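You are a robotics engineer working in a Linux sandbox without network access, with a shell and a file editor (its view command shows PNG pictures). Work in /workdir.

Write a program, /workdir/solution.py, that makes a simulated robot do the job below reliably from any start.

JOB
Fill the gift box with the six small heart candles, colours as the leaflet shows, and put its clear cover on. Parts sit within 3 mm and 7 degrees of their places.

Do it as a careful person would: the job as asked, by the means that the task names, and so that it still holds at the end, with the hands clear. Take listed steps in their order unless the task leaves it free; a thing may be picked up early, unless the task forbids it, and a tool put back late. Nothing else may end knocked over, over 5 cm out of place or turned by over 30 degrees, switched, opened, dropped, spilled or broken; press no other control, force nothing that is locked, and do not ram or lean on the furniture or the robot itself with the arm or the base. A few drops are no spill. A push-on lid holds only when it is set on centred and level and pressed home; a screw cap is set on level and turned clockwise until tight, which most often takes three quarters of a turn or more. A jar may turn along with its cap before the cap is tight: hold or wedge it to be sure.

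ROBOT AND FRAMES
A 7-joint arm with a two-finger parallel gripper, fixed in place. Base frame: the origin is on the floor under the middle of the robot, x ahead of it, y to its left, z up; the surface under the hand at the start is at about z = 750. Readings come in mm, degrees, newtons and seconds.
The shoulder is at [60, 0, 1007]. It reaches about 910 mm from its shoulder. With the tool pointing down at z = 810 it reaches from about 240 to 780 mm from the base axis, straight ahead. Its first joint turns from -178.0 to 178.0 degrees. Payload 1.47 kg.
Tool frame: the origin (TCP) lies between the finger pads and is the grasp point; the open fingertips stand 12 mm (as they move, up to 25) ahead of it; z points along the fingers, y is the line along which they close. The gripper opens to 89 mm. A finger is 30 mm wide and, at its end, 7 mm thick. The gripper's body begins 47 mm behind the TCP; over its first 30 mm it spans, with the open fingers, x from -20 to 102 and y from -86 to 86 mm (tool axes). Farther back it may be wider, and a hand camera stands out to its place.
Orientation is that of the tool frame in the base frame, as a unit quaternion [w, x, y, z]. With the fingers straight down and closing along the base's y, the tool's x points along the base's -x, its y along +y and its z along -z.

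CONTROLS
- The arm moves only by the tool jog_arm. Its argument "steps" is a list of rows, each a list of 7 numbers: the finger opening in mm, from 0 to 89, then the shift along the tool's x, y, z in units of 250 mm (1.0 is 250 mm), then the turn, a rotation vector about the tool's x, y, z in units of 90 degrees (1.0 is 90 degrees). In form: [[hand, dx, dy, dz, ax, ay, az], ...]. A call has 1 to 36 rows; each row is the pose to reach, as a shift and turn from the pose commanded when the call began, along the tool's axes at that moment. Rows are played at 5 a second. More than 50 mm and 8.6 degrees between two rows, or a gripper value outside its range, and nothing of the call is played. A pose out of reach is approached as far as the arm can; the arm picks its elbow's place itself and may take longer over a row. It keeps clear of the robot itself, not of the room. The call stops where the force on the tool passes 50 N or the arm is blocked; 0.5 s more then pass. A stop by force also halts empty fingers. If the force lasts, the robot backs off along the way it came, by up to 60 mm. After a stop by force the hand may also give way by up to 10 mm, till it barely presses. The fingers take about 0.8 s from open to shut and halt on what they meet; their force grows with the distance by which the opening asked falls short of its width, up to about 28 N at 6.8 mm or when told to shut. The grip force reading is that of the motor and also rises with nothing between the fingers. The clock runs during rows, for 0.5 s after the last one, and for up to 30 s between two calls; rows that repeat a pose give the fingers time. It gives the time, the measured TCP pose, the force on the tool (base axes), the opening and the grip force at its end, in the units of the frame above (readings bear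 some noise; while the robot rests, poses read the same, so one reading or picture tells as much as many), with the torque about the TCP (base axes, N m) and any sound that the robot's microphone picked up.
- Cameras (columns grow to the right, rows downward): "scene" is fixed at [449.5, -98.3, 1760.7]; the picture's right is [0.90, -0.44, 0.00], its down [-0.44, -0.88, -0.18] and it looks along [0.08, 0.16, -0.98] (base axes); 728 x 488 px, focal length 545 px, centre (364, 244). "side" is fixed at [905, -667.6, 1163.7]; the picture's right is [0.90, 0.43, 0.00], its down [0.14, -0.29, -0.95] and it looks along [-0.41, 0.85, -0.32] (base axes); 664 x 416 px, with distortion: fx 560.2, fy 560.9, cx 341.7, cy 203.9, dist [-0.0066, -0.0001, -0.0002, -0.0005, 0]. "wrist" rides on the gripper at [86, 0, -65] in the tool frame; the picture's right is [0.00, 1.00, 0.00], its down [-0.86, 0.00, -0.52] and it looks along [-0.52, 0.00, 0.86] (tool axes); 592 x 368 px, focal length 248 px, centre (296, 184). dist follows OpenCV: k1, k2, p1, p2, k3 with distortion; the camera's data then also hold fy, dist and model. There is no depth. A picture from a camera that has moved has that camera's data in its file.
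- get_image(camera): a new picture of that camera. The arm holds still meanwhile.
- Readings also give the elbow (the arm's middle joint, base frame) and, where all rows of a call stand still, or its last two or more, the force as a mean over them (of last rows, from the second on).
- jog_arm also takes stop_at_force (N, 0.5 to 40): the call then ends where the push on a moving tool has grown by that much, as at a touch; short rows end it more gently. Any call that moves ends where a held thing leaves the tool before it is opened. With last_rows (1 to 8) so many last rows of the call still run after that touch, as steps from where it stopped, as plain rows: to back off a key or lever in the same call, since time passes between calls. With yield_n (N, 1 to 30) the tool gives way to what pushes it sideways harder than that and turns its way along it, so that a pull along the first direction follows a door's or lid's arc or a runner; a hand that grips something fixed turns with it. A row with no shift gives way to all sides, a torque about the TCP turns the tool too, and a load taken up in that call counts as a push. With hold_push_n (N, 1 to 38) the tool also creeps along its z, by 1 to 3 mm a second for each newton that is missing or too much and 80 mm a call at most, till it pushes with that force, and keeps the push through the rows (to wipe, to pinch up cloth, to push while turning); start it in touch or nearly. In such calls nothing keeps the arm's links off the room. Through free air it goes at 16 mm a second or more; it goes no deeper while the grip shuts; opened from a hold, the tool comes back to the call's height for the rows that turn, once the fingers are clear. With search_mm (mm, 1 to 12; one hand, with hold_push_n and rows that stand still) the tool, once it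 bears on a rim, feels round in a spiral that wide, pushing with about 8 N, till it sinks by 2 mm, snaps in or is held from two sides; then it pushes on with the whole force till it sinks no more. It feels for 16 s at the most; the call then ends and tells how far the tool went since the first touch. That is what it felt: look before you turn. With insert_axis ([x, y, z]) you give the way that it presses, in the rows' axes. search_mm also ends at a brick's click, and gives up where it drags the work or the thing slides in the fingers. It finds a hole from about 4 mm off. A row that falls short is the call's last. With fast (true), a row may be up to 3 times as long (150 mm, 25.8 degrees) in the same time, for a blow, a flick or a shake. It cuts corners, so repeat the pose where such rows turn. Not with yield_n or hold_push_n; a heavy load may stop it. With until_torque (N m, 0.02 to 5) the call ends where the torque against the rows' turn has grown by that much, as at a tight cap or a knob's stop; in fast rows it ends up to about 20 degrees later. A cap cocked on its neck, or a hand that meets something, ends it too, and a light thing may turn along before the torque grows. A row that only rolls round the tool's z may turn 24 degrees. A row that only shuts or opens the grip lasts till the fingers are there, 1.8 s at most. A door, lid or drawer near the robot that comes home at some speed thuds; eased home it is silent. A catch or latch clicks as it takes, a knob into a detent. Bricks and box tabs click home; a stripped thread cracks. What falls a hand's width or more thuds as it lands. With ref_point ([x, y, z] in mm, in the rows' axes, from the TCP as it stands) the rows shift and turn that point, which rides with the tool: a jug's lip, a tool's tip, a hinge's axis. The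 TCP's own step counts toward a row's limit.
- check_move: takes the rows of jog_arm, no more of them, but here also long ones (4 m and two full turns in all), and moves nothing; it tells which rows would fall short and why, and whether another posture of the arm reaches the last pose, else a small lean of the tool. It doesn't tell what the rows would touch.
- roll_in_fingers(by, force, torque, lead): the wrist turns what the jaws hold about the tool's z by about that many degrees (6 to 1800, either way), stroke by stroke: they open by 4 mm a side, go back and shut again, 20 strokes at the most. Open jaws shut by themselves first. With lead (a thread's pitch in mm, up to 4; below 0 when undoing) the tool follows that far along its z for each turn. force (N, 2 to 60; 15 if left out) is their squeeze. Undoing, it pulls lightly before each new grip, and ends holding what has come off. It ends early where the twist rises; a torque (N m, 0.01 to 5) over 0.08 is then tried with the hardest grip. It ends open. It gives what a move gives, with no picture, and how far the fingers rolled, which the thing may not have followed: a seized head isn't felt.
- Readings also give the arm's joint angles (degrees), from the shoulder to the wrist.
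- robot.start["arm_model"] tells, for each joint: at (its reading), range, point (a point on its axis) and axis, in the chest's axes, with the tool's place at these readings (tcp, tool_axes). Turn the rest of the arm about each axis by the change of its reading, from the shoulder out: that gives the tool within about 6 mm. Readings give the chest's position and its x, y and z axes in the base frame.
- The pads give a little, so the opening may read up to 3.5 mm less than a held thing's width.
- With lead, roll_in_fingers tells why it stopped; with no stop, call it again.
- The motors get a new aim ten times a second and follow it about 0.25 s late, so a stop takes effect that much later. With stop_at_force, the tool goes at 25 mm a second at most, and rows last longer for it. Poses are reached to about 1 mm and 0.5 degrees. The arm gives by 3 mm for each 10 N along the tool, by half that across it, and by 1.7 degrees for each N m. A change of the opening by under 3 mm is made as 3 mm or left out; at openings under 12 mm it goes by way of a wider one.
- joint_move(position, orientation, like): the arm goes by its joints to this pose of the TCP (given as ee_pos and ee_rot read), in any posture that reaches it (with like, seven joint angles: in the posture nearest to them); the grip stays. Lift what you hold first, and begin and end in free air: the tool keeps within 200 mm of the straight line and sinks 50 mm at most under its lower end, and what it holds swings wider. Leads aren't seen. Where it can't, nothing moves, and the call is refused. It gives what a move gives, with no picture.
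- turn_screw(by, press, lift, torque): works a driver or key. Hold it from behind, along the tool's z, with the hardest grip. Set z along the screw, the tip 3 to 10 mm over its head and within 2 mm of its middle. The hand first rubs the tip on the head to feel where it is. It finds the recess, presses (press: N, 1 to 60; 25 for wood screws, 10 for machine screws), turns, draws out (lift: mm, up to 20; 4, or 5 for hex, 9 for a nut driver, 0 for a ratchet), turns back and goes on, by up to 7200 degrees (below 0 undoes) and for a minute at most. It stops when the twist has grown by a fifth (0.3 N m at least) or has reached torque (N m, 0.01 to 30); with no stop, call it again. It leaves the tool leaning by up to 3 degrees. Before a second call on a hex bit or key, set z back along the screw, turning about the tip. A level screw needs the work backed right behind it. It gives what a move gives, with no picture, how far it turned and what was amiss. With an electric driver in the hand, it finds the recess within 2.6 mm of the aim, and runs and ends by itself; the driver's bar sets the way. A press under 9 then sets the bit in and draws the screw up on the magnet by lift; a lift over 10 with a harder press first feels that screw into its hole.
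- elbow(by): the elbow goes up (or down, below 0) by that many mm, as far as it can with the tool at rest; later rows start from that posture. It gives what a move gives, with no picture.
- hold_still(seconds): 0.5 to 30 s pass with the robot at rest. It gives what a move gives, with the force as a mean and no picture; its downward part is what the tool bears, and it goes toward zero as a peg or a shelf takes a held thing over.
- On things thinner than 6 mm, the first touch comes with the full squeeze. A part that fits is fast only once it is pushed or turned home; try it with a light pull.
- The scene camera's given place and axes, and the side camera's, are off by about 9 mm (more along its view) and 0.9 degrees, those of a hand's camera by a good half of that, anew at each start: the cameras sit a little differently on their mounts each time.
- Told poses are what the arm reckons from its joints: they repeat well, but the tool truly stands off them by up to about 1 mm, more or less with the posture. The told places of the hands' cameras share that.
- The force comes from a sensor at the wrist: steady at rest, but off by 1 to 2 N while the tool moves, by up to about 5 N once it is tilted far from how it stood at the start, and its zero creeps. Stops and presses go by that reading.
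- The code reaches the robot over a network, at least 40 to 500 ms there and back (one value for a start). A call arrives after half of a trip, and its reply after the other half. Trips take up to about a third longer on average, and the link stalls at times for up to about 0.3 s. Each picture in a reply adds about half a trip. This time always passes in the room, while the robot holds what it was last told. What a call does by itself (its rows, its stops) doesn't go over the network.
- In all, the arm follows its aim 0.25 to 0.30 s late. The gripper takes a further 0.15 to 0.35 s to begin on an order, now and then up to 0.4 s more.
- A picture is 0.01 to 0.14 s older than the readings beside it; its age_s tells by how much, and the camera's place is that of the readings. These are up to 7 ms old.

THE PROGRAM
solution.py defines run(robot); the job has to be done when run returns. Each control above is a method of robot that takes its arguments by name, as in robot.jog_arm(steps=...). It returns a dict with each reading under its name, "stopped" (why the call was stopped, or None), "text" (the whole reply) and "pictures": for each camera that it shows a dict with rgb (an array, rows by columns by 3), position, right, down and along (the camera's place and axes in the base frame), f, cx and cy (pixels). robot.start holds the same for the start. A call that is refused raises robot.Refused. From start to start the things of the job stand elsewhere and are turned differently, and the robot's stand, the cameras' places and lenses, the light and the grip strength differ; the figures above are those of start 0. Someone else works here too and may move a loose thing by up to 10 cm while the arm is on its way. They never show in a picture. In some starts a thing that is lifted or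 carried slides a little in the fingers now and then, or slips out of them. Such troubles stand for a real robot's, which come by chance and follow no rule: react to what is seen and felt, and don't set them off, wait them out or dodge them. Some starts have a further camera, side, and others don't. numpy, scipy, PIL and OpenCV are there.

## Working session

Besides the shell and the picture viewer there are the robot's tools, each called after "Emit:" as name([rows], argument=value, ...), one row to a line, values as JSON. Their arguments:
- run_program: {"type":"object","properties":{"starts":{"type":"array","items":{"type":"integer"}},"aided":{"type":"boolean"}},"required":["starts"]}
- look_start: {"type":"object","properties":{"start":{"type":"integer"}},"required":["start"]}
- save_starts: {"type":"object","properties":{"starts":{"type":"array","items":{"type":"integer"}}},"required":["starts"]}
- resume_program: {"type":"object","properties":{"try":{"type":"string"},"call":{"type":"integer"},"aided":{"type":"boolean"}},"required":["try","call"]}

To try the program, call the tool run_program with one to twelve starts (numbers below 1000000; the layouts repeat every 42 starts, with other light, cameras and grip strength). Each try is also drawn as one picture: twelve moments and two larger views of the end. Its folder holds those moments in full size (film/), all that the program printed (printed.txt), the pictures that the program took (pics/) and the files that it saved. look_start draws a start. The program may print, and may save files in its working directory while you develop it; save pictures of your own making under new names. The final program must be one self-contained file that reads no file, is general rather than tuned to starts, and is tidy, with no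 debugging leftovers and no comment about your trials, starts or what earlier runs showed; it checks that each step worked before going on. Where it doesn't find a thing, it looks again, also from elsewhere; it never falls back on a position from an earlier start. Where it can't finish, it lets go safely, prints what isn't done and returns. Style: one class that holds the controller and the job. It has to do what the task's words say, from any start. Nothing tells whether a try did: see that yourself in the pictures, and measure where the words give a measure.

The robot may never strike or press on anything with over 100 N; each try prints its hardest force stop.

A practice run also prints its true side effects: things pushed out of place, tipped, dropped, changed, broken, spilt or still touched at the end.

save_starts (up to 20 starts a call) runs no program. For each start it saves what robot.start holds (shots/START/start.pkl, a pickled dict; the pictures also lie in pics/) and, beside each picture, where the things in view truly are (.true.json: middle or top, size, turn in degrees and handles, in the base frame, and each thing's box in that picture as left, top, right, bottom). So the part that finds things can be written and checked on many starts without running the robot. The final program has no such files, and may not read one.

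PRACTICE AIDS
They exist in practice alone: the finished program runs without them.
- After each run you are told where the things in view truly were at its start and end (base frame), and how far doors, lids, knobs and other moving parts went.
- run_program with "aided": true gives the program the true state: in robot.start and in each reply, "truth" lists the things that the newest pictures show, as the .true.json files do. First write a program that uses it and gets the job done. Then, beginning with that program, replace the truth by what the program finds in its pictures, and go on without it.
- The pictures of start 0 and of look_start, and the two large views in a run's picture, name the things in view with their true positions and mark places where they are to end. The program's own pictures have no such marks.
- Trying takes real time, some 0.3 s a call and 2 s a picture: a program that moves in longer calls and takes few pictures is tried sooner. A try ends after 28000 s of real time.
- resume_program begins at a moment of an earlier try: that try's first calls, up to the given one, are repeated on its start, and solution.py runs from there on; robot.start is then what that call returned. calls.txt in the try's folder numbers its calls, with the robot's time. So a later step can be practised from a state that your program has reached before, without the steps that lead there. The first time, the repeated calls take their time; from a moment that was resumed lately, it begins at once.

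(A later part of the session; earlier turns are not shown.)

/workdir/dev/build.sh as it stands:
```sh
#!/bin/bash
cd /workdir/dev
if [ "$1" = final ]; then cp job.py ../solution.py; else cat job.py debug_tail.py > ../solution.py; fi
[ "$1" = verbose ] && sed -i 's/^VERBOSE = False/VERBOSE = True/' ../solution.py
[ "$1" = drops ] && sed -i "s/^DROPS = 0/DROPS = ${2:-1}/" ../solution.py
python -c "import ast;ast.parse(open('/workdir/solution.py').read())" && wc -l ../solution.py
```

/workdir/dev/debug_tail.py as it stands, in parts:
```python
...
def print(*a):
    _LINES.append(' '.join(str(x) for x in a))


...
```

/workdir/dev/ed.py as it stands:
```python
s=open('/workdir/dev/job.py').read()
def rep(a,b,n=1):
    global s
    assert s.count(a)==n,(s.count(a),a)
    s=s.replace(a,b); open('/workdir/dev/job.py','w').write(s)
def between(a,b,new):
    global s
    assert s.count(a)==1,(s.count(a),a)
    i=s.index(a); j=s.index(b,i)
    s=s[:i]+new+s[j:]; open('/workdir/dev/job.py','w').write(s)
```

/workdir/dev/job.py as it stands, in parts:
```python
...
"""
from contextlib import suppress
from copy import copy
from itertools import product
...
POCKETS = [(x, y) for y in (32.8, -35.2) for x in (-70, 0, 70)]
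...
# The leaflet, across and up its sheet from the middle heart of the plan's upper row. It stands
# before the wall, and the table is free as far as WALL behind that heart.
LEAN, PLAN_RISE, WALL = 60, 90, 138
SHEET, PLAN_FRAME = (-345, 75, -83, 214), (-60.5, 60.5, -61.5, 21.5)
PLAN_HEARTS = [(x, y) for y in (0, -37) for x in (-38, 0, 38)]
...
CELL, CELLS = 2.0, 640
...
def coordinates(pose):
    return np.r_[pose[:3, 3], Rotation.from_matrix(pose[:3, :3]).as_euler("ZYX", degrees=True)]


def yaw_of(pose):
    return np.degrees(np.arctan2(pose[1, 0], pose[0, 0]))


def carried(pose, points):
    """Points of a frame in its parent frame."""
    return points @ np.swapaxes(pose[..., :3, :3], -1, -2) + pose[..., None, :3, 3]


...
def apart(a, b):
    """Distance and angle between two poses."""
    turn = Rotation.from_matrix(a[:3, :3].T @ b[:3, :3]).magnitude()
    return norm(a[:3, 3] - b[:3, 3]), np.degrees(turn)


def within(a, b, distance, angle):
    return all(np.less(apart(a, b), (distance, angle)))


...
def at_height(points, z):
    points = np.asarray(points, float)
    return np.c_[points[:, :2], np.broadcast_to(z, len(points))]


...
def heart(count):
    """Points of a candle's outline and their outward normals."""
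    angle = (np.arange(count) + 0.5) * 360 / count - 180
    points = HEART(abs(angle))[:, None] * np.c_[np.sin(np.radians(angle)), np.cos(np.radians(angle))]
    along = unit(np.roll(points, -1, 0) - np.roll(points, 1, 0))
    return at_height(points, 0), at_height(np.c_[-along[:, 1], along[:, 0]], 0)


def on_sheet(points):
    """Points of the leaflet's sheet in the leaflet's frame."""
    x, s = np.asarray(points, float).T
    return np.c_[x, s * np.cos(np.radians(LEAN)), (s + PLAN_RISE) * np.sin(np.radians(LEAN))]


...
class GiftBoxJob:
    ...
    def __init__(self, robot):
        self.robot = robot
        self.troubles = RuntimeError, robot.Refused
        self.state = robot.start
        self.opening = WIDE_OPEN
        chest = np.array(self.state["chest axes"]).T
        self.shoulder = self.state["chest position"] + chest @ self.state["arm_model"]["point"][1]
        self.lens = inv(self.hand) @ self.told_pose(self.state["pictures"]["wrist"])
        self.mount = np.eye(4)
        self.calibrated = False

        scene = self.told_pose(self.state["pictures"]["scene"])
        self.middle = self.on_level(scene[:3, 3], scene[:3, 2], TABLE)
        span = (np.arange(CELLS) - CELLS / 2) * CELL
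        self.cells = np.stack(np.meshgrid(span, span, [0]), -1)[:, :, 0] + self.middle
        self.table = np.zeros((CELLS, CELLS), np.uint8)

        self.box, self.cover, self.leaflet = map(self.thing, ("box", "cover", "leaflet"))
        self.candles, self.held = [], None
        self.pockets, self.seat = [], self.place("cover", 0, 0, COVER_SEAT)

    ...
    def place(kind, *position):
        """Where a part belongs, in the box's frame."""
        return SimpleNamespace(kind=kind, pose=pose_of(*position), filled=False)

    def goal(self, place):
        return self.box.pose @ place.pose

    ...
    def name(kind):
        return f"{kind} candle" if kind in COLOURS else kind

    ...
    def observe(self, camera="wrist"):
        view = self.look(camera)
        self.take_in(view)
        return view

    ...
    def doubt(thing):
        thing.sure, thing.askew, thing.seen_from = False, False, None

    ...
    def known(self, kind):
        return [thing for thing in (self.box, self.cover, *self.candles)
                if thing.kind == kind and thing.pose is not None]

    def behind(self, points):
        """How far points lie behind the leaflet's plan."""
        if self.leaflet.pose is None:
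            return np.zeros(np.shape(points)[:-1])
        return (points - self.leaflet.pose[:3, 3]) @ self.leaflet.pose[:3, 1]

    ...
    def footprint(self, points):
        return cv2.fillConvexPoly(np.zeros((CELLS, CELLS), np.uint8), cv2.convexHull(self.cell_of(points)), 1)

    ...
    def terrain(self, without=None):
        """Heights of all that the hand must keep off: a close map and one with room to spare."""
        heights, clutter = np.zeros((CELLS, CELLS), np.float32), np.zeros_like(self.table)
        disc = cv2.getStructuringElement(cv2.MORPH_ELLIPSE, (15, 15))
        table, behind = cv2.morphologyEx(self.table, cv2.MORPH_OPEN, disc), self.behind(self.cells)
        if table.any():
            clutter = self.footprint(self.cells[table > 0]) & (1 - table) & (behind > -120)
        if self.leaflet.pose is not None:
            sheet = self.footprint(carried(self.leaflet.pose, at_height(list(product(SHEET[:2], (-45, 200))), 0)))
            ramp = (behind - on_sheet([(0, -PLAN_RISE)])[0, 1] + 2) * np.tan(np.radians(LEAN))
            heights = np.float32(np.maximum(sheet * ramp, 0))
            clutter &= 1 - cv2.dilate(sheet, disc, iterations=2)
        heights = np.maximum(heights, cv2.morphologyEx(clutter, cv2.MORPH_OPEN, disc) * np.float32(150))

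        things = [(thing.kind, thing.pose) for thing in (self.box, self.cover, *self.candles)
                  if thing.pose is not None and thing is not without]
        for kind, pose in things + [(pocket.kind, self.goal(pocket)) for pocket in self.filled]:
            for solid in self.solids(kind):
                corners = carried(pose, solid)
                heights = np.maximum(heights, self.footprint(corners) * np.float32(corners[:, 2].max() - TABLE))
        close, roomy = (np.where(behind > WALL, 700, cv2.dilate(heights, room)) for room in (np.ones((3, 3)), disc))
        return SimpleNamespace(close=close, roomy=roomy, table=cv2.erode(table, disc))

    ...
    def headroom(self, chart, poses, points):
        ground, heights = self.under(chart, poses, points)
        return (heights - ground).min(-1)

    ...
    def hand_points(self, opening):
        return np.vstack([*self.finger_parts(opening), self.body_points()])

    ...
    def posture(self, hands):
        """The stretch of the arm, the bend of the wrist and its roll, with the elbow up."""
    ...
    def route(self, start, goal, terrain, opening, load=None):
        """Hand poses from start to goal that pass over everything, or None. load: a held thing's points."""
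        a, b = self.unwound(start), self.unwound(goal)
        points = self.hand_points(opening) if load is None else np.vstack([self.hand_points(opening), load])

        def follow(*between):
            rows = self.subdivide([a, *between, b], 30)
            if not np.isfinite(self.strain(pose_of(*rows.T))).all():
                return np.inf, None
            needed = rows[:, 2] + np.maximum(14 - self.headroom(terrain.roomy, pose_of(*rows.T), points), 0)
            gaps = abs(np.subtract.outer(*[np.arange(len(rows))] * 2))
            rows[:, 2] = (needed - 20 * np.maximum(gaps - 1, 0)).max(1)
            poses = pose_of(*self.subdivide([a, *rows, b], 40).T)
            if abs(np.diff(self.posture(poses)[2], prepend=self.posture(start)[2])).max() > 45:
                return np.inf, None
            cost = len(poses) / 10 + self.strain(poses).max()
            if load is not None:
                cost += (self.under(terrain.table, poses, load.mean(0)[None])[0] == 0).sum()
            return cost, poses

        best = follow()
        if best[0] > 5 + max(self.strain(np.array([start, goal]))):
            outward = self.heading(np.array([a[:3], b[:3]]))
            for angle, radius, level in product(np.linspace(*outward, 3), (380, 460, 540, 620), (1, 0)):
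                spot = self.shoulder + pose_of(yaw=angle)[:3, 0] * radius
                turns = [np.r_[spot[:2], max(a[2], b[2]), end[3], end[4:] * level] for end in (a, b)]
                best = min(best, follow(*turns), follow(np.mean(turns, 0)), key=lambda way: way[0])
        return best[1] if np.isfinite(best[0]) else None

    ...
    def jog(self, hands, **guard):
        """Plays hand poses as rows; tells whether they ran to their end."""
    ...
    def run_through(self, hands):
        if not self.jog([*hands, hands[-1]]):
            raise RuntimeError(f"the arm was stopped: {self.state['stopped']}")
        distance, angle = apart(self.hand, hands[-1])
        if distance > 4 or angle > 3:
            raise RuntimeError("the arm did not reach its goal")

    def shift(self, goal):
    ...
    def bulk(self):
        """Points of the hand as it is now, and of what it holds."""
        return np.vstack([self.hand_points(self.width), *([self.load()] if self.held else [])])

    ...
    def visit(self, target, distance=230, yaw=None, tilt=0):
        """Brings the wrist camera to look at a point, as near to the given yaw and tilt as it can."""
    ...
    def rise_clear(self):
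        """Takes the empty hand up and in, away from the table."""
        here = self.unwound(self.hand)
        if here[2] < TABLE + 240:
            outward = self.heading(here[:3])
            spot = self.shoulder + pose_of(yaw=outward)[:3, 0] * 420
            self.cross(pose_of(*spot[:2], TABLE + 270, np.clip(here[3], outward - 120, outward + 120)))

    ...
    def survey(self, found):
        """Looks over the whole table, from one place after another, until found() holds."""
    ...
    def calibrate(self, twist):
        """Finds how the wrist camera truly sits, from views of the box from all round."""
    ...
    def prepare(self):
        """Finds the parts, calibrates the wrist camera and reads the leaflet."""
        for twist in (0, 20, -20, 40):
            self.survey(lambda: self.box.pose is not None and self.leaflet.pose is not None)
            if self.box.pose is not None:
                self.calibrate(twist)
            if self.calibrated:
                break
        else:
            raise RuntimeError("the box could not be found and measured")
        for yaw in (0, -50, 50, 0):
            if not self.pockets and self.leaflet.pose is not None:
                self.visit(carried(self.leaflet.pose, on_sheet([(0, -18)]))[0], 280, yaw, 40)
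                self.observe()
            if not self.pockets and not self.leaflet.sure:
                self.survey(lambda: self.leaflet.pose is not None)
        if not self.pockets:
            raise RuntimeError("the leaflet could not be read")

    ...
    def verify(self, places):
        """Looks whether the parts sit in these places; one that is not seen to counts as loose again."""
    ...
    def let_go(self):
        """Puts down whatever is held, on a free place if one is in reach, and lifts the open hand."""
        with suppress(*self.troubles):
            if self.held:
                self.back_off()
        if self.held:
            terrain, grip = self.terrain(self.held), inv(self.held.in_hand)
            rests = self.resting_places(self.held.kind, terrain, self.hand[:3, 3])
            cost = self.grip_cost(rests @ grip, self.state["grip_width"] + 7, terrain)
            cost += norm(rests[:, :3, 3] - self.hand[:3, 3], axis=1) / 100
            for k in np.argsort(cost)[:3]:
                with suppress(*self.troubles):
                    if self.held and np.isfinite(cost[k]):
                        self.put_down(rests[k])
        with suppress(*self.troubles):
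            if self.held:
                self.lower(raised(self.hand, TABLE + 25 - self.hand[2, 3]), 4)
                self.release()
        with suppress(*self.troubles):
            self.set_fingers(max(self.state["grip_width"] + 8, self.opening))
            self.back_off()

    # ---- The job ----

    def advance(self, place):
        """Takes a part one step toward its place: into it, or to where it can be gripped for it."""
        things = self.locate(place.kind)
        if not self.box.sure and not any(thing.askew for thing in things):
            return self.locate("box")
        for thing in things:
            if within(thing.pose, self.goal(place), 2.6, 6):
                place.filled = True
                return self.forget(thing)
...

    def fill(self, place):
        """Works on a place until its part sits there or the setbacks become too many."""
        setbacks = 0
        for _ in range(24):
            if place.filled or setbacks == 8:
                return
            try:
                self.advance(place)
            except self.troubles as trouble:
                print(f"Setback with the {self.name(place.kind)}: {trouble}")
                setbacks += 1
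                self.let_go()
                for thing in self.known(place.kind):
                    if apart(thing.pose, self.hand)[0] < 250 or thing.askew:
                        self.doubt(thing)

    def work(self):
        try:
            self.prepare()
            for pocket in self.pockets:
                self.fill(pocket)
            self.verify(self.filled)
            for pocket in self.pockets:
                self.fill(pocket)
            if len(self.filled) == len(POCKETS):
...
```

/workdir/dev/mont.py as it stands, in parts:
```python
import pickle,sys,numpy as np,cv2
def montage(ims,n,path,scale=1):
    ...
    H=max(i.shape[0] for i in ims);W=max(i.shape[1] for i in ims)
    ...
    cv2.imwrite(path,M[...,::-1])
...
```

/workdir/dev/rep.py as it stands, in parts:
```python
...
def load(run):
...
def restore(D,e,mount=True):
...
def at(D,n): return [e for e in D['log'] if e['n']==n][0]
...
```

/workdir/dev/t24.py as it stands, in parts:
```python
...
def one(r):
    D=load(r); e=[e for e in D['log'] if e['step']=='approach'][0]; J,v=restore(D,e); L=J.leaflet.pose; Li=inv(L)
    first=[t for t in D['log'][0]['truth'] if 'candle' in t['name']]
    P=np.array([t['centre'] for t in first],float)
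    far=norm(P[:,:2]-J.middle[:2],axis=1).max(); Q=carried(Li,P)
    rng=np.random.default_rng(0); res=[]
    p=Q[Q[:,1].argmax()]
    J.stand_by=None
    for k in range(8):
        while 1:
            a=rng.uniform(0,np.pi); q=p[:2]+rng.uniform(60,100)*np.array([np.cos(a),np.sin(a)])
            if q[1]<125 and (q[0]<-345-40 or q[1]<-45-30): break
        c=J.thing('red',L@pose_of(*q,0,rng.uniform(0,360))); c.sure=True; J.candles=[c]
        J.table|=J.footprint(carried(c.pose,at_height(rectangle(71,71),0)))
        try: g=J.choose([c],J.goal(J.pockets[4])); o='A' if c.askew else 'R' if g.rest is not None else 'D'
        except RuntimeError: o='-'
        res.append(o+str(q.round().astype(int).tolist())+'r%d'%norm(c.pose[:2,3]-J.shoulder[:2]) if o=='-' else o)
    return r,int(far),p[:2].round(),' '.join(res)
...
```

View /workdir/dev/v/a.png

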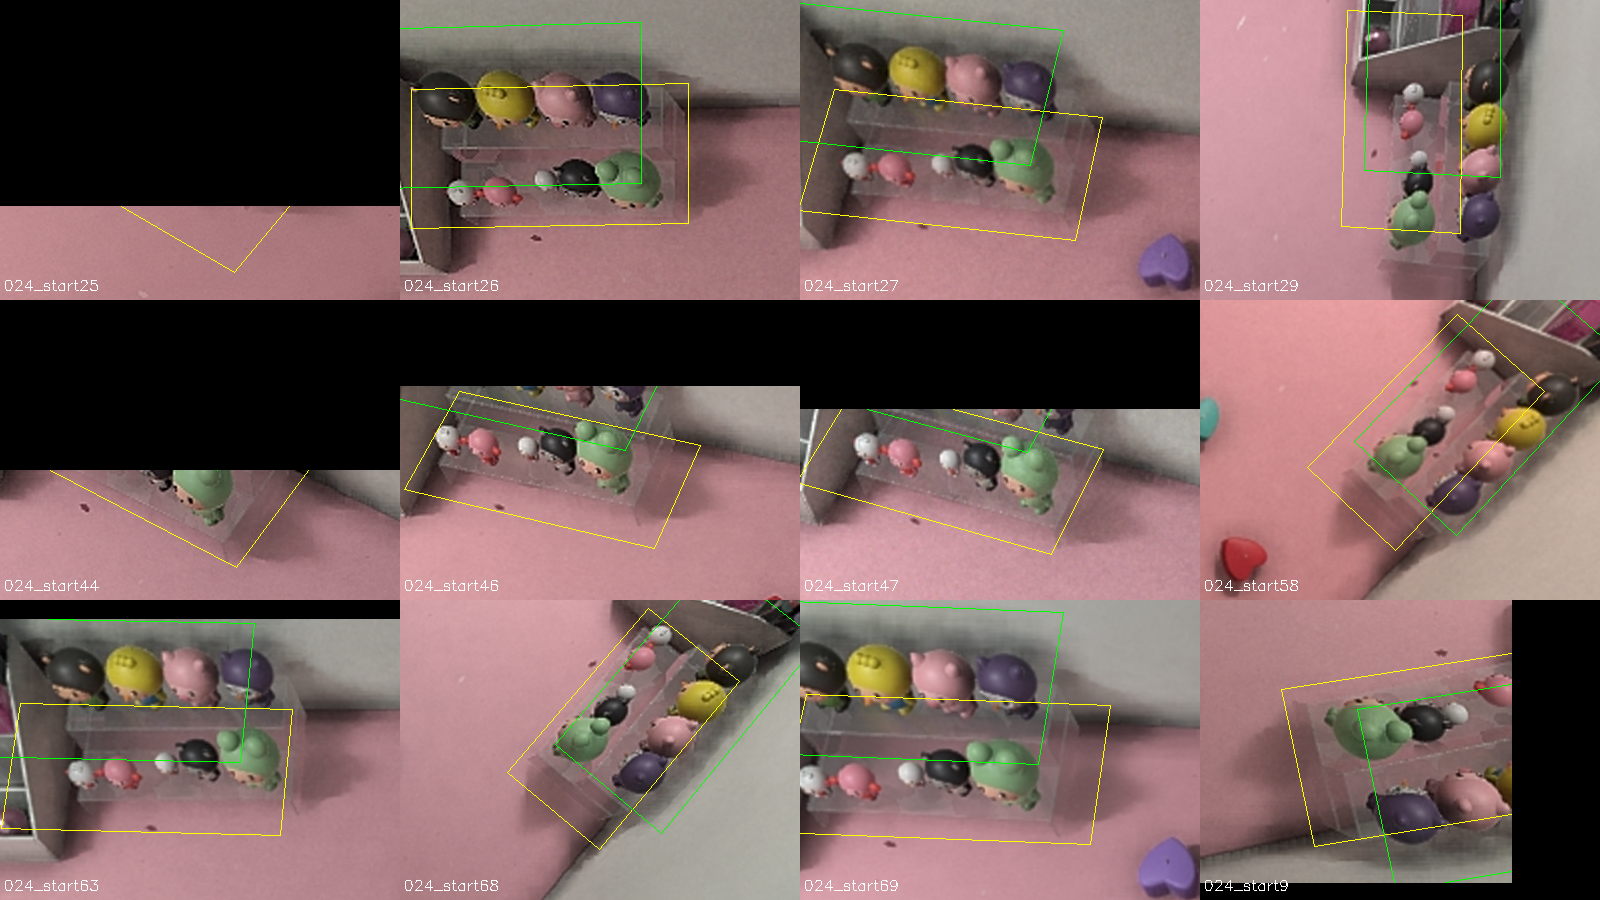

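```bash
cd /workdir/dev && sed -n 118,182p ../runs/024_start69/calls.txt | tr '\n' ';'; echo; cat > t28.py <<'E'
from rep import *
D=load('024_start69')
for n in (120,122,124,134,136,138,143,145,147,173,177):
    e=at(D,n); J,v=restore(D,e); print(n,coordinates(J.hand),np.round(J.posture(J.hand),0),e['state']['joint angles'],e['state']['elbow'], 'wall',J.behind(carried(J.hand,J.bulk())).max().round())
e=at(D,177); J,v=restore(D,e)
def rt(h):
    for p in h: print(coordinates(p),np.round(J.posture(p)))
J.run_through=rt
J.robot.elbow=lambda by:(print('elbow'),J.state)[1]
J.rise_clear=lambda:print('rise'); J.stand_by=lambda:print('standby')
J.visit(np.mean([J.goal(p)[:3,3] for p in J.filled],0),220,None)
E
OMP_NUM_THREADS=1 python t28.py
```

```text
118 182.2 s jog_arm;119 184.1 s jog_arm;120 184.1 s get_image;121 187.6 s jog_arm;122 187.6 s get_image;123 191.4 s jog_arm;124 191.5 s get_image;125 202.6 s jog_arm;126 203.4 s jog_arm;127 204.3 s jog_arm;128 206.4 s jog_arm;129 206.5 s get_image;130 209.7 s jog_arm;131 210.5 s jog_arm;132 211.7 s jog_arm;133 213.6 s jog_arm;134 213.7 s get_image;135 217.9 s jog_arm;136 217.9 s get_image;137 222.2 s jog_arm;138 222.3 s get_image;139 233.5 s jog_arm;140 234.3 s jog_arm;141 235.2 s jog_arm;142 236.5 s jog_arm;143 236.6 s get_image;144 239.9 s jog_arm;145 239.9 s get_image;146 241.4 s jog_arm;147 241.4 s get_image;148 251.0 s jog_arm;149 251.8 s jog_arm;150 252.7 s jog_arm;151 254.2 s jog_arm;152 254.3 s get_image;153 256.1 s jog_arm;154 256.2 s get_image;155 260.4 s jog_arm;156 260.4 s get_image;157 269.8 s jog_arm;158 270.6 s jog_arm;159 272.0 s jog_arm;160 272.1 s get_image;161 275.5 s jog_arm;162 275.6 s get_image;163 279.9 s jog_arm;164 280.0 s get_image;165 289.1 s jog_arm;166 290.0 s jog_arm;167 290.9 s jog_arm;168 292.1 s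 jog_arm;169 292.2 s get_image;170 295.5 s jog_arm;171 295.5 s get_image;172 297.0 s jog_arm;173 297.0 s get_image;174 306.2 s jog_arm;175 307.1 s jog_arm;176 307.9 s jog_arm;177 308.0 s get_image;178 312.6 s jog_arm;179 314.0 s jog_arm;180 314.8 s jog_arm;181 315.7 s jog_arm;182 318.2 s jog_arm;
120 [574.6 399.8 906.4  68.6   0.1  -0.1] [594.  70. -31.] [25.9, 41.1, 18.6, 70.2, -12.9, 70.7, -24.2] [260.1, 116.1, 1195.0] wall 112.0
122 [575.9 480.9 878.3  -6.6 -29.8  -0.1] [568.  46.  77.] [55.8, 40.7, -9.8, 81.5, -26.4, 44.0, 72.9] [196.8, 186.0, 1194.9] wall 135.0
124 [647.  388.7 879.1  83.3 -30.1  -0.2] [566.  46. -78.] [-5.5, 50.2, 46.7, 83.1, -13.0, 40.9, -51.0] [311.0, 14.0, 1167.1] wall 116.0
134 [626.1 395.3 878.2  68.1 -30.1   0.1] [529.  32. -62.] [-2.5, 41.7, 41.2, 95.2, -12.9, 28.0, -32.8] [285.9, 24.9, 1199.0] wall 111.0
136 [576.2 480.9 877.8  -6.7 -30.1  -0.6] [569.  47.  78.] [46.3, 40.9, 3.8, 80.1, -38.0, 48.0, 78.9] [217.0, 169.9, 1193.8] wall 136.0
138 [626.9 394.9 879.3  68.8 -30.1  -0.1] [530.  32. -63.] [-2.7, 41.7, 41.4, 95.1, -12.7, 28.1, -33.4] [286.0, 23.9, 1199.0] wall 111.0
143 [629.3 397.4 882.1  67.8 -29.9   0.6] [535.  34. -61.] [-2.0, 42.1, 41.1, 93.5, -12.5, 29.5, -32.7] [287.0, 26.9, 1197.9] wall 115.0
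145 [575.3 481.2 877.9  -6.7 -30.1   0.1] [567.  46.  78.] [57.3, 40.7, -11.6, 82.0, -25.5, 43.3, 72.8] [192.8, 188.0, 1196.0] wall 135.0
147 [576.  481.5 879.   -6.7 -30.1   0.1] [568.  46.  77.] [57.2, 40.8, -11.5, 81.7, -25.4, 43.5, 72.6] [194.1, 188.0, 1195.0] wall 136.0
173 [575.9 481.4 878.7  -6.6 -29.9   0.3] [567.  46.  77.] [75.9, 46.4, -37.7, 82.9, 1.9, 40.2, 57.1] [150.0, 225.9, 1178.9] wall 135.0
177 [575.7 481.3 880.   -6.6 -29.9   0.3] [567.  46.  77.] [76.0, 46.3, -37.8, 82.9, 1.9, 40.3, 57.1] [150.0, 225.9, 1178.9] wall 135.0
[575.7 481.3 881.6  -6.6 -29.9   0.3] [567.  46.  77.]
[579.8 452.5 883.1  -6.9 -28.    0.3] [553.  44.  74.]
[583.9 423.6 884.7  -7.2 -26.    0.3] [539.  43.  71.]
[588.  394.8 886.2  -7.4 -24.    0.3] [528.  42.  67.]
[592.1 365.9 887.8  -7.7 -22.    0.3] [517.  41.  62.]
[596.2 337.1 889.3  -7.9 -20.    0.2] [508.  41.  58.]
[600.3 308.2 890.9  -8.2 -18.    0.2] [501.  41.  53.]
[604.5 279.4 892.4  -8.5 -16.    0.2] [496.  42.  48.]
[608.6 250.6 894.   -8.7 -14.    0.2] [493.  43.  43.]
[612.7 221.7 895.5  -9.  -12.    0.1] [491.  44.  39.]
[616.8 192.9 897.1  -9.3 -10.    0.1] [492.  46.  34.]
[620.9 164.  898.6  -9.5  -8.    0.1] [495.  49.  30.]
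[625.  135.2 900.2  -9.8  -6.    0.1] [499.  51.  26.]
[629.1 106.3 901.7 -10.1  -4.    0. ] [505.  54.  22.]
[633.2  77.5 903.3 -10.3  -2.    0. ] [514.  57.  19.]
[637.3  48.7 903.3 -10.6   0.    0. ] [523.  60.  15.]
```

```bash
cd /workdir/dev && cat > t29.py <<'E'
from rep import *
D=load('024_start69'); e=at(D,177); J,v=restore(D,e)
rows=[]
class R:
    def jog_arm(s,steps,**k): rows.append(steps); raise StopIteration
J.robot=R(); J.opening=61
try: J.visit(np.mean([J.goal(p)[:3,3] for p in J.filled],0),220,None)
except StopIteration: pass
open('/workdir/solution.py','w').write(f'''
def run(robot):
    s=robot.start; print(s['ee_pos'],s['ee_rot'],s['joint angles'])
    print(robot.check_move(steps={rows[0]})['text'])
    print(robot.jog_arm(steps={rows[0]})['text'])
''')
E
OMP_NUM_THREADS=1 python t29.py; ls ../runs | tail -3
```

```text
024_start68
024_start69
024_start9
```

Emit:
resume_program(try="024_start69", call=177, aided=true)

```text
start 69: the program ran to its end; ended at 312 s after 2 calls; force stops 0; side effects: none; picture: runs/025_start69/film.png
truly, at the start (base frame, mm): heart gift box middle [635.0, 43.0, 759.0], turned -151.0 degrees; small red heart candle middle [455.0, 110.0, 762.0], turned -179.0 degrees; small purple heart candle middle [521.0, 194.0, 762.0], turned 175.0 degrees; small teal heart candle middle [333.0, 147.0, 762.0], turned -10.0 degrees; small teal heart candle middle [537.0, 307.0, 762.0], turned -53.0 degrees; small red heart candle middle [645.0, 359.0, 762.0], turned 92.0 degrees; small purple heart candle middle [582.0, 414.0, 762.0], turned 134.0 degrees; clear gift box cover middle [803.0, -85.0, 780.0], turned -134.0 degrees
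truly, at the end (base frame, mm): heart gift box middle [635.0, 43.0, 759.0], turned -151.0 degrees; small red heart candle middle [617.0, 74.0, 771.0], turned -151.0 degrees; small purple heart candle middle [651.0, 15.0, 771.0], turned -151.0 degrees; small teal heart candle middle [679.0, 108.0, 771.0], turned -151.0 degrees; small teal heart candle middle [590.0, -19.0, 771.0], turned -151.0 degrees; small red heart candle middle [712.0, 48.0, 771.0], turned -151.0 degrees; small purple heart candle middle [657.0, 471.0, 762.0], turned 129.0 degrees; clear gift box cover middle [803.0, -85.0, 780.0], turned -134.0 degrees; gift box leaflet middle [870.0, 175.0, 883.0], turned -45.0 degrees
[575.9, 481.5, 879.8] [0.012, 0.964, -0.055, 0.259] [76.0, 46.3, -37.8, 82.9, 1.9, 40.3, 57.1]
every row is in reach
clock: 312.1
ee_pos: [635.0, 48.3, 906.6]
ee_rot: [0.004, 0.995, -0.096, 0.001]
contact_force: [0.2, -0.4, -0.4]
wrist_torque: [0.05, 0.02, 0.01]
grip_width: 61.2
finger_force: 0.1
joint angles: [34.9, 28.0, -36.3, 95.5, 17.7, 62.5, 4.5]
elbow: [221.1, 75.0, 1245.9]
joints allow a turn about the tool's z of: [190.0, -190.0]
chest position: [0.1, 0.1, 1007.1]
chest axes: [[1.0, -0.0001, 0.0], [0.0001, 1.0, 0.0], [0.0, 0.0, 1.0]]
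```

```bash
cd /workdir/dev && cat > t28.py <<'E'
from rep import *
D=load('024_start69')
e=at(D,129); J,v=restore(D,e); print(coordinates(J.hand),J.posture(J.hand),J.behind(carried(J.hand,J.bulk())).max()); J.opening=61
J.travel=lambda h:print('ok',coordinates(h))
for yaw in (-145,-110,-75,-35,0,35,75,110,145):
    try: J.visit(np.array([657,471,770.]),210,yaw,-10)
    except RuntimeError as x: print(yaw,x)
T=J.terrain(); print(J.headroom(T.roomy,J.hand,J.bulk()))
E
OMP_NUM_THREADS=1 python t28.py
```

```text
[620.2 420.4 932.7  53.1 -20.    0.1] (array(564.1), np.float64(45.128386658246455), np.float64(-22.663807426782505)) 139.7084213568644
-145 there is no place to look from
-110 there is no place to look from
-75 there is no place to look from
-35 there is no place to look from
0 there is no place to look from
35 there is no place to look from
75 there is no place to look from
110 there is no place to look from
145 there is no place to look from
-437.2608489103583
```

```bash
cd /workdir/dev && cat > t30.py <<'E'
from rep import *
for r in [d.split('/')[-1] for d in sorted(glob.glob('/workdir/runs/02[234]_*'))]:
    D=load(r); J,v=restore(D,D['log'][-1]); L=J.leaflet.pose
    t=[t for e in D['log'] for t in e['truth'] if 'leaflet' in t['name']]
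    c=np.array([t['centre'] for t in D['log'][0]['truth'] if 'candle' in t['name']],float); c=carried(inv(L),c)
    if t: print(r,J.leaflet.sure,carried(inv(L),np.array([t[0]['centre']],float))[0],round(t[0]['yaw']-yaw_of(L),1),'candles x',c[:,0].min().round(),c[:,0].max().round(),'y',c[:,1].min().round(),c[:,1].max().round())
E
OMP_NUM_THREADS=1 python t30.py
```

```text
022_start13 True [-135.1   55.3  133. ] 0.3 candles x -520.0 -398.0 y -240.0 21.0
022_start18 True [-131.9   55.8  133. ] -0.5 candles x -500.0 -236.0 y -289.0 20.0
022_start19 True [-131.2   60.8  133. ] -1.0 candles x -534.0 -233.0 y -283.0 21.0
022_start23 True [-133.8   54.5  133. ] 0.3 candles x -503.0 -245.0 y -292.0 -16.0
022_start24 True [-134.9   57.7  133. ] -0.8 candles x -508.0 -207.0 y -313.0 33.0
022_start25 True [-132.3   58.4  133. ] -1.0 candles x -492.0 -187.0 y -309.0 28.0
023_start1 True [-133.9   54.3  133. ] 0.1 candles x -493.0 -285.0 y -298.0 -6.0
023_start12 True [-134.3   55.8  133. ] -0.5 candles x -520.0 -269.0 y -292.0 -42.0
023_start14 True [-134.4   57.2  133. ] -1.3 candles x -483.0 -170.0 y -328.0 -47.0
023_start26 True [-130.4   52.3  133. ] -0.6 candles x -506.0 -137.0 y -296.0 -56.0
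023_start27 True [-135.1   57.2  133. ] -0.3 candles x -508.0 -385.0 y -340.0 30.0
023_start28 True [-132.3   54.7  133. ] 0.3 candles x -482.0 -277.0 y -318.0 18.0
023_start29 True [-132.4   54.8  133. ] -0.9 candles x -512.0 -308.0 y -301.0 28.0
023_start55 True [-135.9   55.5  133. ] 0.4 candles x -520.0 -399.0 y -240.0 21.0
023_start58 True [-131.8   58.3  133. ] -0.9 candles x -528.0 -260.0 y -309.0 39.0
023_start63 True [-134.1   55.   133. ] -0.0 candles x -512.0 -234.0 y -298.0 -37.0
023_start8 True [-133.8   58.9  133. ] -0.9 candles x -518.0 -391.0 y -316.0 -6.0
023_start9 True [-134.2   55.9  133. ] -0.1 candles x -494.0 -186.0 y -285.0 4.0
024_start25 True [-131.6   57.9  133. ] -0.5 candles x -489.0 -183.0 y -311.0 25.0
024_start26 True [-132.    57.3  133. ] -0.5 candles x -507.0 -138.0 y -291.0 -51.0
024_start27 True [-136.5   55.7  133. ] 0.3 candles x -509.0 -382.0 y -346.0 25.0
024_start29 True [-133.    54.9  133. ] -0.7 candles x -512.0 -308.0 y -302.0 27.0
024_start44 True [-135.    55.1  133. ] -0.1 candles x -537.0 -282.0 y -310.0 -68.0
024_start46 True [-137.3   52.2  133. ] 1.5 candles x -526.0 -195.0 y -330.0 -41.0
024_start47 True [-132.9   57.7  133. ] -0.9 candles x -509.0 -187.0 y -310.0 -97.0
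024_start58 True [-132.4   58.3  133. ] -0.8 candles x -528.0 -260.0 y -310.0 39.0
024_start63 True [-134.8   54.3  133. ] 0.2 candles x -512.0 -233.0 y -300.0 -39.0
024_start68 True [-133.9   54.4  133. ] 0.1 candles x -506.0 -136.0 y -296.0 -57.0
024_start69 True [-133.8   55.7  133. ] -0.5 candles x -507.0 -384.0 y -341.0 29.0
024_start9 True [-134.8   54.8  133. ] 0.2 candles x -494.0 -185.0 y -287.0 1.0
```

```bash
cd /workdir/dev && cp job.py job_v4.py && cat > e1.py <<'E'
from ed import *
rep('''from contextlib import suppress
''','''from contextlib import contextmanager, suppress
''')
rep('''# before the wall, and the table is free as far as WALL behind that heart.
LEAN, PLAN_RISE, WALL = 60, 90, 138
''','''# before the wall, which is more than WALL behind that heart; a clear rack of toys stands to its left.
LEAN, PLAN_RISE, WALL = 60, 90, 142
RACK, RACK_HEIGHT = ((-900, -580), (40, WALL)), 160
''')
rep('''            heights = np.float32(np.maximum(sheet * ramp, 0))
''','''            rack = self.footprint(carried(self.leaflet.pose, at_height(list(product(*RACK)), 0)))
            heights = np.maximum(sheet * ramp, rack * RACK_HEIGHT).astype(np.float32)
''')
rep('''        points = self.hand_points(opening) if load is None else np.vstack([self.hand_points(opening), load])

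''','''        points = self.hand_points(opening) if load is None else np.vstack([self.hand_points(opening), load])
        points = points[self.behind(carried(start, points)) < WALL - CELL]

''')
rep('''        if not self.jog([*hands, hands[-1]]):
            raise RuntimeError(f"the arm was stopped: {self.state['stopped']}")
        distance, angle = apart(self.hand, hands[-1])
        if distance > 4 or angle > 3:
            raise RuntimeError("the arm did not reach its goal")
''','''        """Moves through hand poses, and corrects a small miss at the end."""
        for rows in (hands, hands[-1:]):
            if not self.jog([*rows, rows[-1]]):
                raise RuntimeError(f"the arm was stopped: {self.state['stopped']}")
            if within(self.hand, rows[-1], 4, 3):
                return
            if not within(self.hand, rows[-1], 15, 6):
                break
        raise RuntimeError("the arm did not reach its goal")
''')
rep('''            self.survey(lambda: self.box.pose is not None and self.leaflet.pose is not None)
            if self.box.pose is not None:
                self.calibrate(twist)
''','''            with self.recovery("box"):
                self.survey(lambda: self.box.pose is not None and self.leaflet.pose is not None)
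                if self.box.pose is not None:
                    self.calibrate(twist)
''')
rep('''            if not self.pockets and self.leaflet.pose is not None:
                self.visit(carried(self.leaflet.pose, on_sheet([(0, -18)]))[0], 280, yaw, 40)
                self.observe()
            if not self.pockets and not self.leaflet.sure:
                self.survey(lambda: self.leaflet.pose is not None)
''','''            with self.recovery("leaflet"):
                if not self.pockets and self.leaflet.pose is not None:
                    self.visit(carried(self.leaflet.pose, on_sheet([(0, -18)]))[0], 280, yaw, 40)
                    self.observe()
                if not self.pockets and not self.leaflet.sure:
                    self.survey(lambda: self.leaflet.pose is not None)
''')
s=open('job.py').read()
a=s.index('    def fill(self, place):'); b=s.index('        with suppress(*self.troubles):\n            self.rise_clear()')
s=s[:a]+'''    def fill(self, place):
        """Works on a place until its part sits there or the setbacks become too many."""
        limit = self.setbacks + 8
        for _ in range(24):
            if not place.filled and self.setbacks < limit:
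                with self.recovery(place.kind):
                    self.advance(place)

    def work(self):
        try:
            self.prepare()
            for pocket in self.pockets:
                self.fill(pocket)
            for _ in range(3):
                with self.recovery("box"):
                    self.verify(self.filled)
                    break
            for pocket in self.pockets:
                self.fill(pocket)
            if len(self.filled) == len(POCKETS):
                self.fill(self.seat)
        except self.troubles as trouble:
            print(f"Stopped: {trouble}")
'''+s[b:]
open('job.py','w').write(s)
rep('''    # ---- The job ----

''','''    @contextmanager
    def recovery(self, kind):
        """Turns a trouble with a thing into a setback: the hand lets go, and what lies near it is in doubt."""
        try:
            yield
        except self.troubles as trouble:
            print(f"Setback with the {self.name(kind)}: {trouble}")
            self.setbacks += 1
            self.let_go()
            for thing in self.known(kind):
                if apart(thing.pose, self.hand)[0] < 250 or thing.askew:
                    self.doubt(thing)

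    # ---- The job ----

''')
rep('''        self.calibrated = False

''','''        self.calibrated, self.setbacks = False, 0

''')
E
python e1.py && sed -i "s/02\[23\]_/02[234]_/; s/q\[1\]<125/q[1]<130 and not (q[0]<-560 and q[1]>10)/" t24.py && OMP_NUM_THREADS=1 timeout 560 python t24.py
```

```text
022_start13 283 [-413.   22.] D D A D D D D D
022_start18 222 [-400.   14.] D D -[-414, 110]r754 D D D D D
022_start19 300 [-402.   16.] R D -[-416, 112]r815 R R D R D
022_start23 274 [-477.  -15.] D D D D R D D D
022_start24 370 [-507.   24.] D R R D -[-551, 75]r651 A D A
022_start25 280 [-428.   22.] D D A D D -[-392, 115]r778 D D
023_start1 234 [-490.   -6.] D D R D A D D A
023_start12 264 [-412.  -42.] D D D D D D D D
023_start14 256 [-482.  -55.] D D D D D D D D
023_start26 210 [-394.  -52.] D D D D D D D D
023_start27 316 [-424.   26.] D D A D D -[-389, 120]r785 D R
023_start28 240 [-479.   17.] D R D D A D R D
023_start29 259 [-469.   25.] D D A A R D D D
023_start55 299 [-414.   21.] A D A D D D D D
023_start58 285 [-450.   36.] -[-479, 100]r892 A A -[-459, 107]r901 -[-493, 109]r900 -[-414, 129]r931 -[-497, 107]r897 -[-427, 97]r897
023_start63 231 [-445.  -40.] D D D D D R D D
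023_start8 278 [-451.  -10.] D D D D D D D D
023_start9 386 [-459.    2.] D D D D D D D D
024_start25 280 [-428.   22.] D D A D D -[-392, 115]r778 D D
024_start26 210 [-394.  -52.] D D D D D D D D
024_start27 316 [-425.   25.] D D A D D -[-389, 118]r785 D R
024_start29 259 [-469.   24.] D D A A R D D D
024_start44 261 [-521.  -69.] D D D D D D D D
024_start46 273 [-444.  -33.] D D D D D R D D
024_start47 241 [-499. -102.] D D D D D D D D
024_start58 285 [-450.   34.] -[-479, 99]r892 A A -[-459, 106]r902 -[-494, 108]r900 -[-414, 128]r931 -[-497, 106]r897 -[-427, 96]r897
024_start63 231 [-445.  -40.] D D D D D R D D
024_start68 203 [-394.  -55.] D D D D D D D D
024_start69 326 [-424.   25.] D D A D D -[-388, 118]r785 D R
024_start9 386 [-460.    1.] D D D D D D D D
```

```bash
cd /workdir/dev && ./build.sh
```

```text
1572 ../solution.py
```

Emit:
run_program(starts=[69,27,111,60,61,66], aided=true)

```text
start 69: the program ran to its end; ended at 242 s after 158 calls; force stops 0; side effects: none; picture: runs/026_start69/film.png
truly, at the start (base frame, mm): heart gift box middle [635.0, 43.0, 759.0], turned -151.0 degrees; small red heart candle middle [455.0, 110.0, 762.0], turned -179.0 degrees; small purple heart candle middle [521.0, 194.0, 762.0], turned 175.0 degrees; small teal heart candle middle [333.0, 147.0, 762.0], turned -10.0 degrees; small teal heart candle middle [537.0, 307.0, 762.0], turned -53.0 degrees; small red heart candle middle [645.0, 359.0, 762.0], turned 92.0 degrees; small purple heart candle middle [582.0, 414.0, 762.0], turned 134.0 degrees; clear gift box cover middle [803.0, -85.0, 780.0], turned -134.0 degrees
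truly, at the end (base frame, mm): heart gift box middle [635.0, 44.0, 759.0], turned -151.0 degrees; small red heart candle middle [617.0, 75.0, 771.0], turned -150.0 degrees; small purple heart candle middle [650.0, 16.0, 771.0], turned -151.0 degrees; small teal heart candle middle [679.0, 109.0, 771.0], turned -151.0 degrees; small teal heart candle middle [589.0, -18.0, 771.0], turned -150.0 degrees; small red heart candle middle [711.0, 49.0, 771.0], turned -152.0 degrees; small purple heart candle middle [556.0, 40.0, 771.0], turned -150.0 degrees; clear gift box cover middle [636.0, 43.0, 785.0], turned -151.0 degrees
The box is filled and its cover is on. calls 158 clock 241.6 cpu 17

start 27: the program ran to its end; ended at 292 s after 182 calls; force stops 0; side effects: none; picture: runs/026_start27/film.png
truly, at the start (base frame, mm): heart gift box middle [635.0, 43.0, 759.0], turned -151.0 degrees; small red heart candle middle [455.0, 110.0, 762.0], turned -179.0 degrees; small purple heart candle middle [521.0, 194.0, 762.0], turned 175.0 degrees; small teal heart candle middle [333.0, 147.0, 762.0], turned -10.0 degrees; small teal heart candle middle [537.0, 307.0, 762.0], turned -53.0 degrees; small red heart candle middle [645.0, 359.0, 762.0], turned 92.0 degrees; small purple heart candle middle [582.0, 414.0, 762.0], turned 134.0 degrees; clear gift box cover middle [803.0, -85.0, 780.0], turned -134.0 degrees; toy frog middle [529.0, 534.0, 814.0], turned -59.0 degrees; toy owl middle [573.0, 575.0, 846.0], turned -59.0 degrees; toy mouse middle [498.0, 574.0, 803.0], turned -59.0 degrees; toy pig middle [539.0, 608.0, 847.0], turned -59.0 degrees; toy duck middle [475.0, 600.0, 792.0], turned -53.0 degrees; clear display stand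 middle [500.0, 608.0, 783.0], turned -45.0 degrees; toy crab middle [440.0, 618.0, 797.0], turned -53.0 degrees; toy chick middle [505.0, 644.0, 847.0], turned -59.0 degrees
truly, at the end (base frame, mm): heart gift box middle [635.0, 43.0, 759.0], turned -151.0 degrees; small red heart candle middle [712.0, 49.0, 771.0], turned -151.0 degrees; small purple heart candle middle [651.0, 15.0, 771.0], turned -151.0 degrees; small teal heart candle middle [679.0, 109.0, 771.0], turned -151.0 degrees; small teal heart candle middle [590.0, -19.0, 771.0], turned -151.0 degrees; small red heart candle middle [618.0, 74.0, 771.0], turned -150.0 degrees; small purple heart candle middle [557.0, 39.0, 771.0], turned -151.0 degrees; clear gift box cover middle [635.0, 43.0, 785.0], turned -150.0 degrees
The box is filled and its cover is on. calls 182 clock 291.7 cpu 18

start 111: the program ran to its end; ended at 47 s after 24 calls; force stops 0; side effects: none; picture: runs/026_start111/film.png
truly, at the start (base frame, mm): heart gift box middle [635.0, 43.0, 759.0], turned -151.0 degrees; small red heart candle middle [455.0, 110.0, 762.0], turned -179.0 degrees; small purple heart candle middle [521.0, 194.0, 762.0], turned 175.0 degrees; small teal heart candle middle [333.0, 147.0, 762.0], turned -10.0 degrees; small teal heart candle middle [537.0, 307.0, 762.0], turned -53.0 degrees; small red heart candle middle [645.0, 359.0, 762.0], turned 92.0 degrees; small purple heart candle middle [582.0, 414.0, 762.0], turned 134.0 degrees; clear gift box cover middle [803.0, -85.0, 780.0], turned -134.0 degrees
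truly, at the end (base frame, mm): heart gift box middle [635.0, 43.0, 759.0], turned -151.0 degrees; small red heart candle middle [455.0, 110.0, 762.0], turned -179.0 degrees; small purple heart candle middle [521.0, 194.0, 762.0], turned 175.0 degrees; small teal heart candle middle [333.0, 147.0, 762.0], turned -10.0 degrees; small teal heart candle middle [537.0, 307.0, 762.0], turned -53.0 degrees; small red heart candle middle [645.0, 359.0, 762.0], turned 92.0 degrees; small purple heart candle middle [582.0, 414.0, 762.0], turned 134.0 degrees; clear gift box cover middle [803.0, -85.0, 780.0], turned -134.0 degrees; gift box leaflet middle [870.0, 175.0, 883.0], turned -45.0 degrees
Not done: 6 of the candles, and the cover. calls 24 clock 46.6 cpu 6

start 60: the program ran to its end; ended at 429 s after 220 calls; force stops 0; side effects: none; picture: runs/026_start60/film.png
truly, at the start (base frame, mm): heart gift box middle [641.0, 104.0, 759.0], turned -45.0 degrees; small red heart candle middle [431.0, 104.0, 762.0], turned 22.0 degrees; small purple heart candle middle [530.0, 378.0, 762.0], turned 98.0 degrees; small teal heart candle middle [537.0, 3.0, 762.0], turned -27.0 degrees; small teal heart candle middle [497.0, 226.0, 762.0], turned 45.0 degrees; small red heart candle middle [568.0, 298.0, 762.0], turned -141.0 degrees; small purple heart candle middle [630.0, 340.0, 762.0], turned 143.0 degrees; clear gift box cover middle [773.0, -60.0, 780.0], turned 44.0 degrees; toy frog middle [530.0, 534.0, 814.0], turned -59.0 degrees; toy mouse middle [498.0, 574.0, 803.0], turned -59.0 degrees; toy owl middle [573.0, 575.0, 846.0], turned -59.0 degrees; toy pig middle [539.0, 608.0, 847.0], turned -59.0 degrees; toy duck middle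 [475.0, 600.0, 792.0], turned -53.0 degrees; toy crab middle [440.0, 618.0, 797.0], turned -53.0 degrees; toy chick middle [505.0, 643.0, 847.0], turned -59.0 degrees; clear display stand middle [501.0, 608.0, 783.0], turned -45.0 degrees
truly, at the end (base frame, mm): heart gift box middle [644.0, 106.0, 759.0], turned -46.0 degrees; small red heart candle middle [618.0, 178.0, 771.0], turned -45.0 degrees; small purple heart candle middle [668.0, 129.0, 771.0], turned -45.0 degrees; small teal heart candle middle [717.0, 79.0, 771.0], turned -46.0 degrees; small teal heart candle middle [569.0, 131.0, 771.0], turned -46.0 degrees; small red heart candle middle [618.0, 81.0, 771.0], turned -45.0 degrees; small purple heart candle middle [668.0, 31.0, 771.0], turned -45.0 degrees; clear gift box cover middle [644.0, 107.0, 785.0], turned -46.0 degrees; gift box leaflet middle [850.0, 181.0, 883.0], turned -44.0 degrees
The box is filled and its cover is on. calls 220 clock 428.9 cpu 24

start 61: the program ran to its end; ended at 371 s after 231 calls; force stops 0; side effects: none; picture: runs/026_start61/film.png
truly, at the start (base frame, mm): heart gift box middle [687.0, 140.0, 759.0], turned -48.0 degrees; small red heart candle middle [594.0, 33.0, 762.0], turned 160.0 degrees; small purple heart candle middle [685.0, 368.0, 762.0], turned 20.0 degrees; small teal heart candle middle [541.0, 107.0, 762.0], turned -42.0 degrees; small teal heart candle middle [571.0, 443.0, 762.0], turned 121.0 degrees; small red heart candle middle [611.0, 299.0, 762.0], turned 91.0 degrees; small purple heart candle middle [524.0, 235.0, 762.0], turned 137.0 degrees; clear gift box cover middle [811.0, -54.0, 780.0], turned 52.0 degrees
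truly, at the end (base frame, mm): heart gift box middle [688.0, 140.0, 759.0], turned -48.0 degrees; small red heart candle middle [665.0, 215.0, 771.0], turned -50.0 degrees; small purple heart candle middle [708.0, 65.0, 771.0], turned -50.0 degrees; small teal heart candle middle [759.0, 109.0, 771.0], turned -48.0 degrees; small teal heart candle middle [616.0, 169.0, 771.0], turned -47.0 degrees; small red heart candle middle [661.0, 116.0, 771.0], turned -49.0 degrees; small purple heart candle middle [713.0, 161.0, 771.0], turned -47.0 degrees; clear gift box cover middle [688.0, 140.0, 785.0], turned -49.0 degrees
The box is filled and its cover is on. calls 231 clock 370.6 cpu 26

start 66: the program ran to its end; ended at 315 s after 194 calls; force stops 0; side effects: none; picture: runs/026_start66/film.png
truly, at the start (base frame, mm): heart gift box middle [545.0, 134.0, 759.0], turned -41.0 degrees; small red heart candle middle [495.0, -34.0, 762.0], turned -1.0 degrees; small purple heart candle middle [497.0, 415.0, 762.0], turned 94.0 degrees; small teal heart candle middle [425.0, 42.0, 762.0], turned -172.0 degrees; small teal heart candle middle [341.0, 225.0, 762.0], turned -111.0 degrees; small red heart candle middle [416.0, 267.0, 762.0], turned -111.0 degrees; small purple heart candle middle [315.0, 114.0, 762.0], turned 39.0 degrees; clear gift box cover middle [693.0, -92.0, 780.0], turned 47.0 degrees; toy frog middle [459.0, 534.0, 814.0], turned -59.0 degrees; toy crab middle [369.0, 618.0, 797.0], turned -53.0 degrees; toy mouse middle [427.0, 574.0, 803.0], turned -59.0 degrees; pink bauble middle [265.0, 661.0, 785.0], turned -45.0 degrees; toy lamb middle [343.0, 644.0, 796.0], turned -53.0 degrees; toy duck middle [404.0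, 600.0, 792.0], turned -53.0 degrees; toy pig middle [468.0, 608.0, 847.0], turned -59.0 degrees; bright pink case lid middle [298.0, 717.0, 847.0], turned to 0.0 degrees (shut 0.0, open 170.0)
truly, at the end (base frame, mm): heart gift box middle [546.0, 135.0, 759.0], turned -41.0 degrees; small red heart candle middle [523.0, 108.0, 771.0], turned -40.0 degrees; small purple heart candle middle [567.0, 159.0, 771.0], turned -40.0 degrees; small teal heart candle middle [620.0, 113.0, 771.0], turned -41.0 degrees; small teal heart candle middle [469.0, 153.0, 771.0], turned -41.0 degrees; small red heart candle middle [514.0, 205.0, 771.0], turned -41.0 degrees; small purple heart candle middle [576.0, 62.0, 771.0], turned -41.0 degrees; clear gift box cover middle [547.0, 135.0, 785.0], turned -41.0 degrees; gift box leaflet middle [790.0, 183.0, 883.0], turned -43.0 degrees
truly, parts that move: bright pink case lid turns from 0 (shut) to 170 (open) degrees: 0 at the start, 0 to 0 on the way, 0 at the end
The box is filled and its cover is on. calls 194 clock 315.3 cpu 22
```

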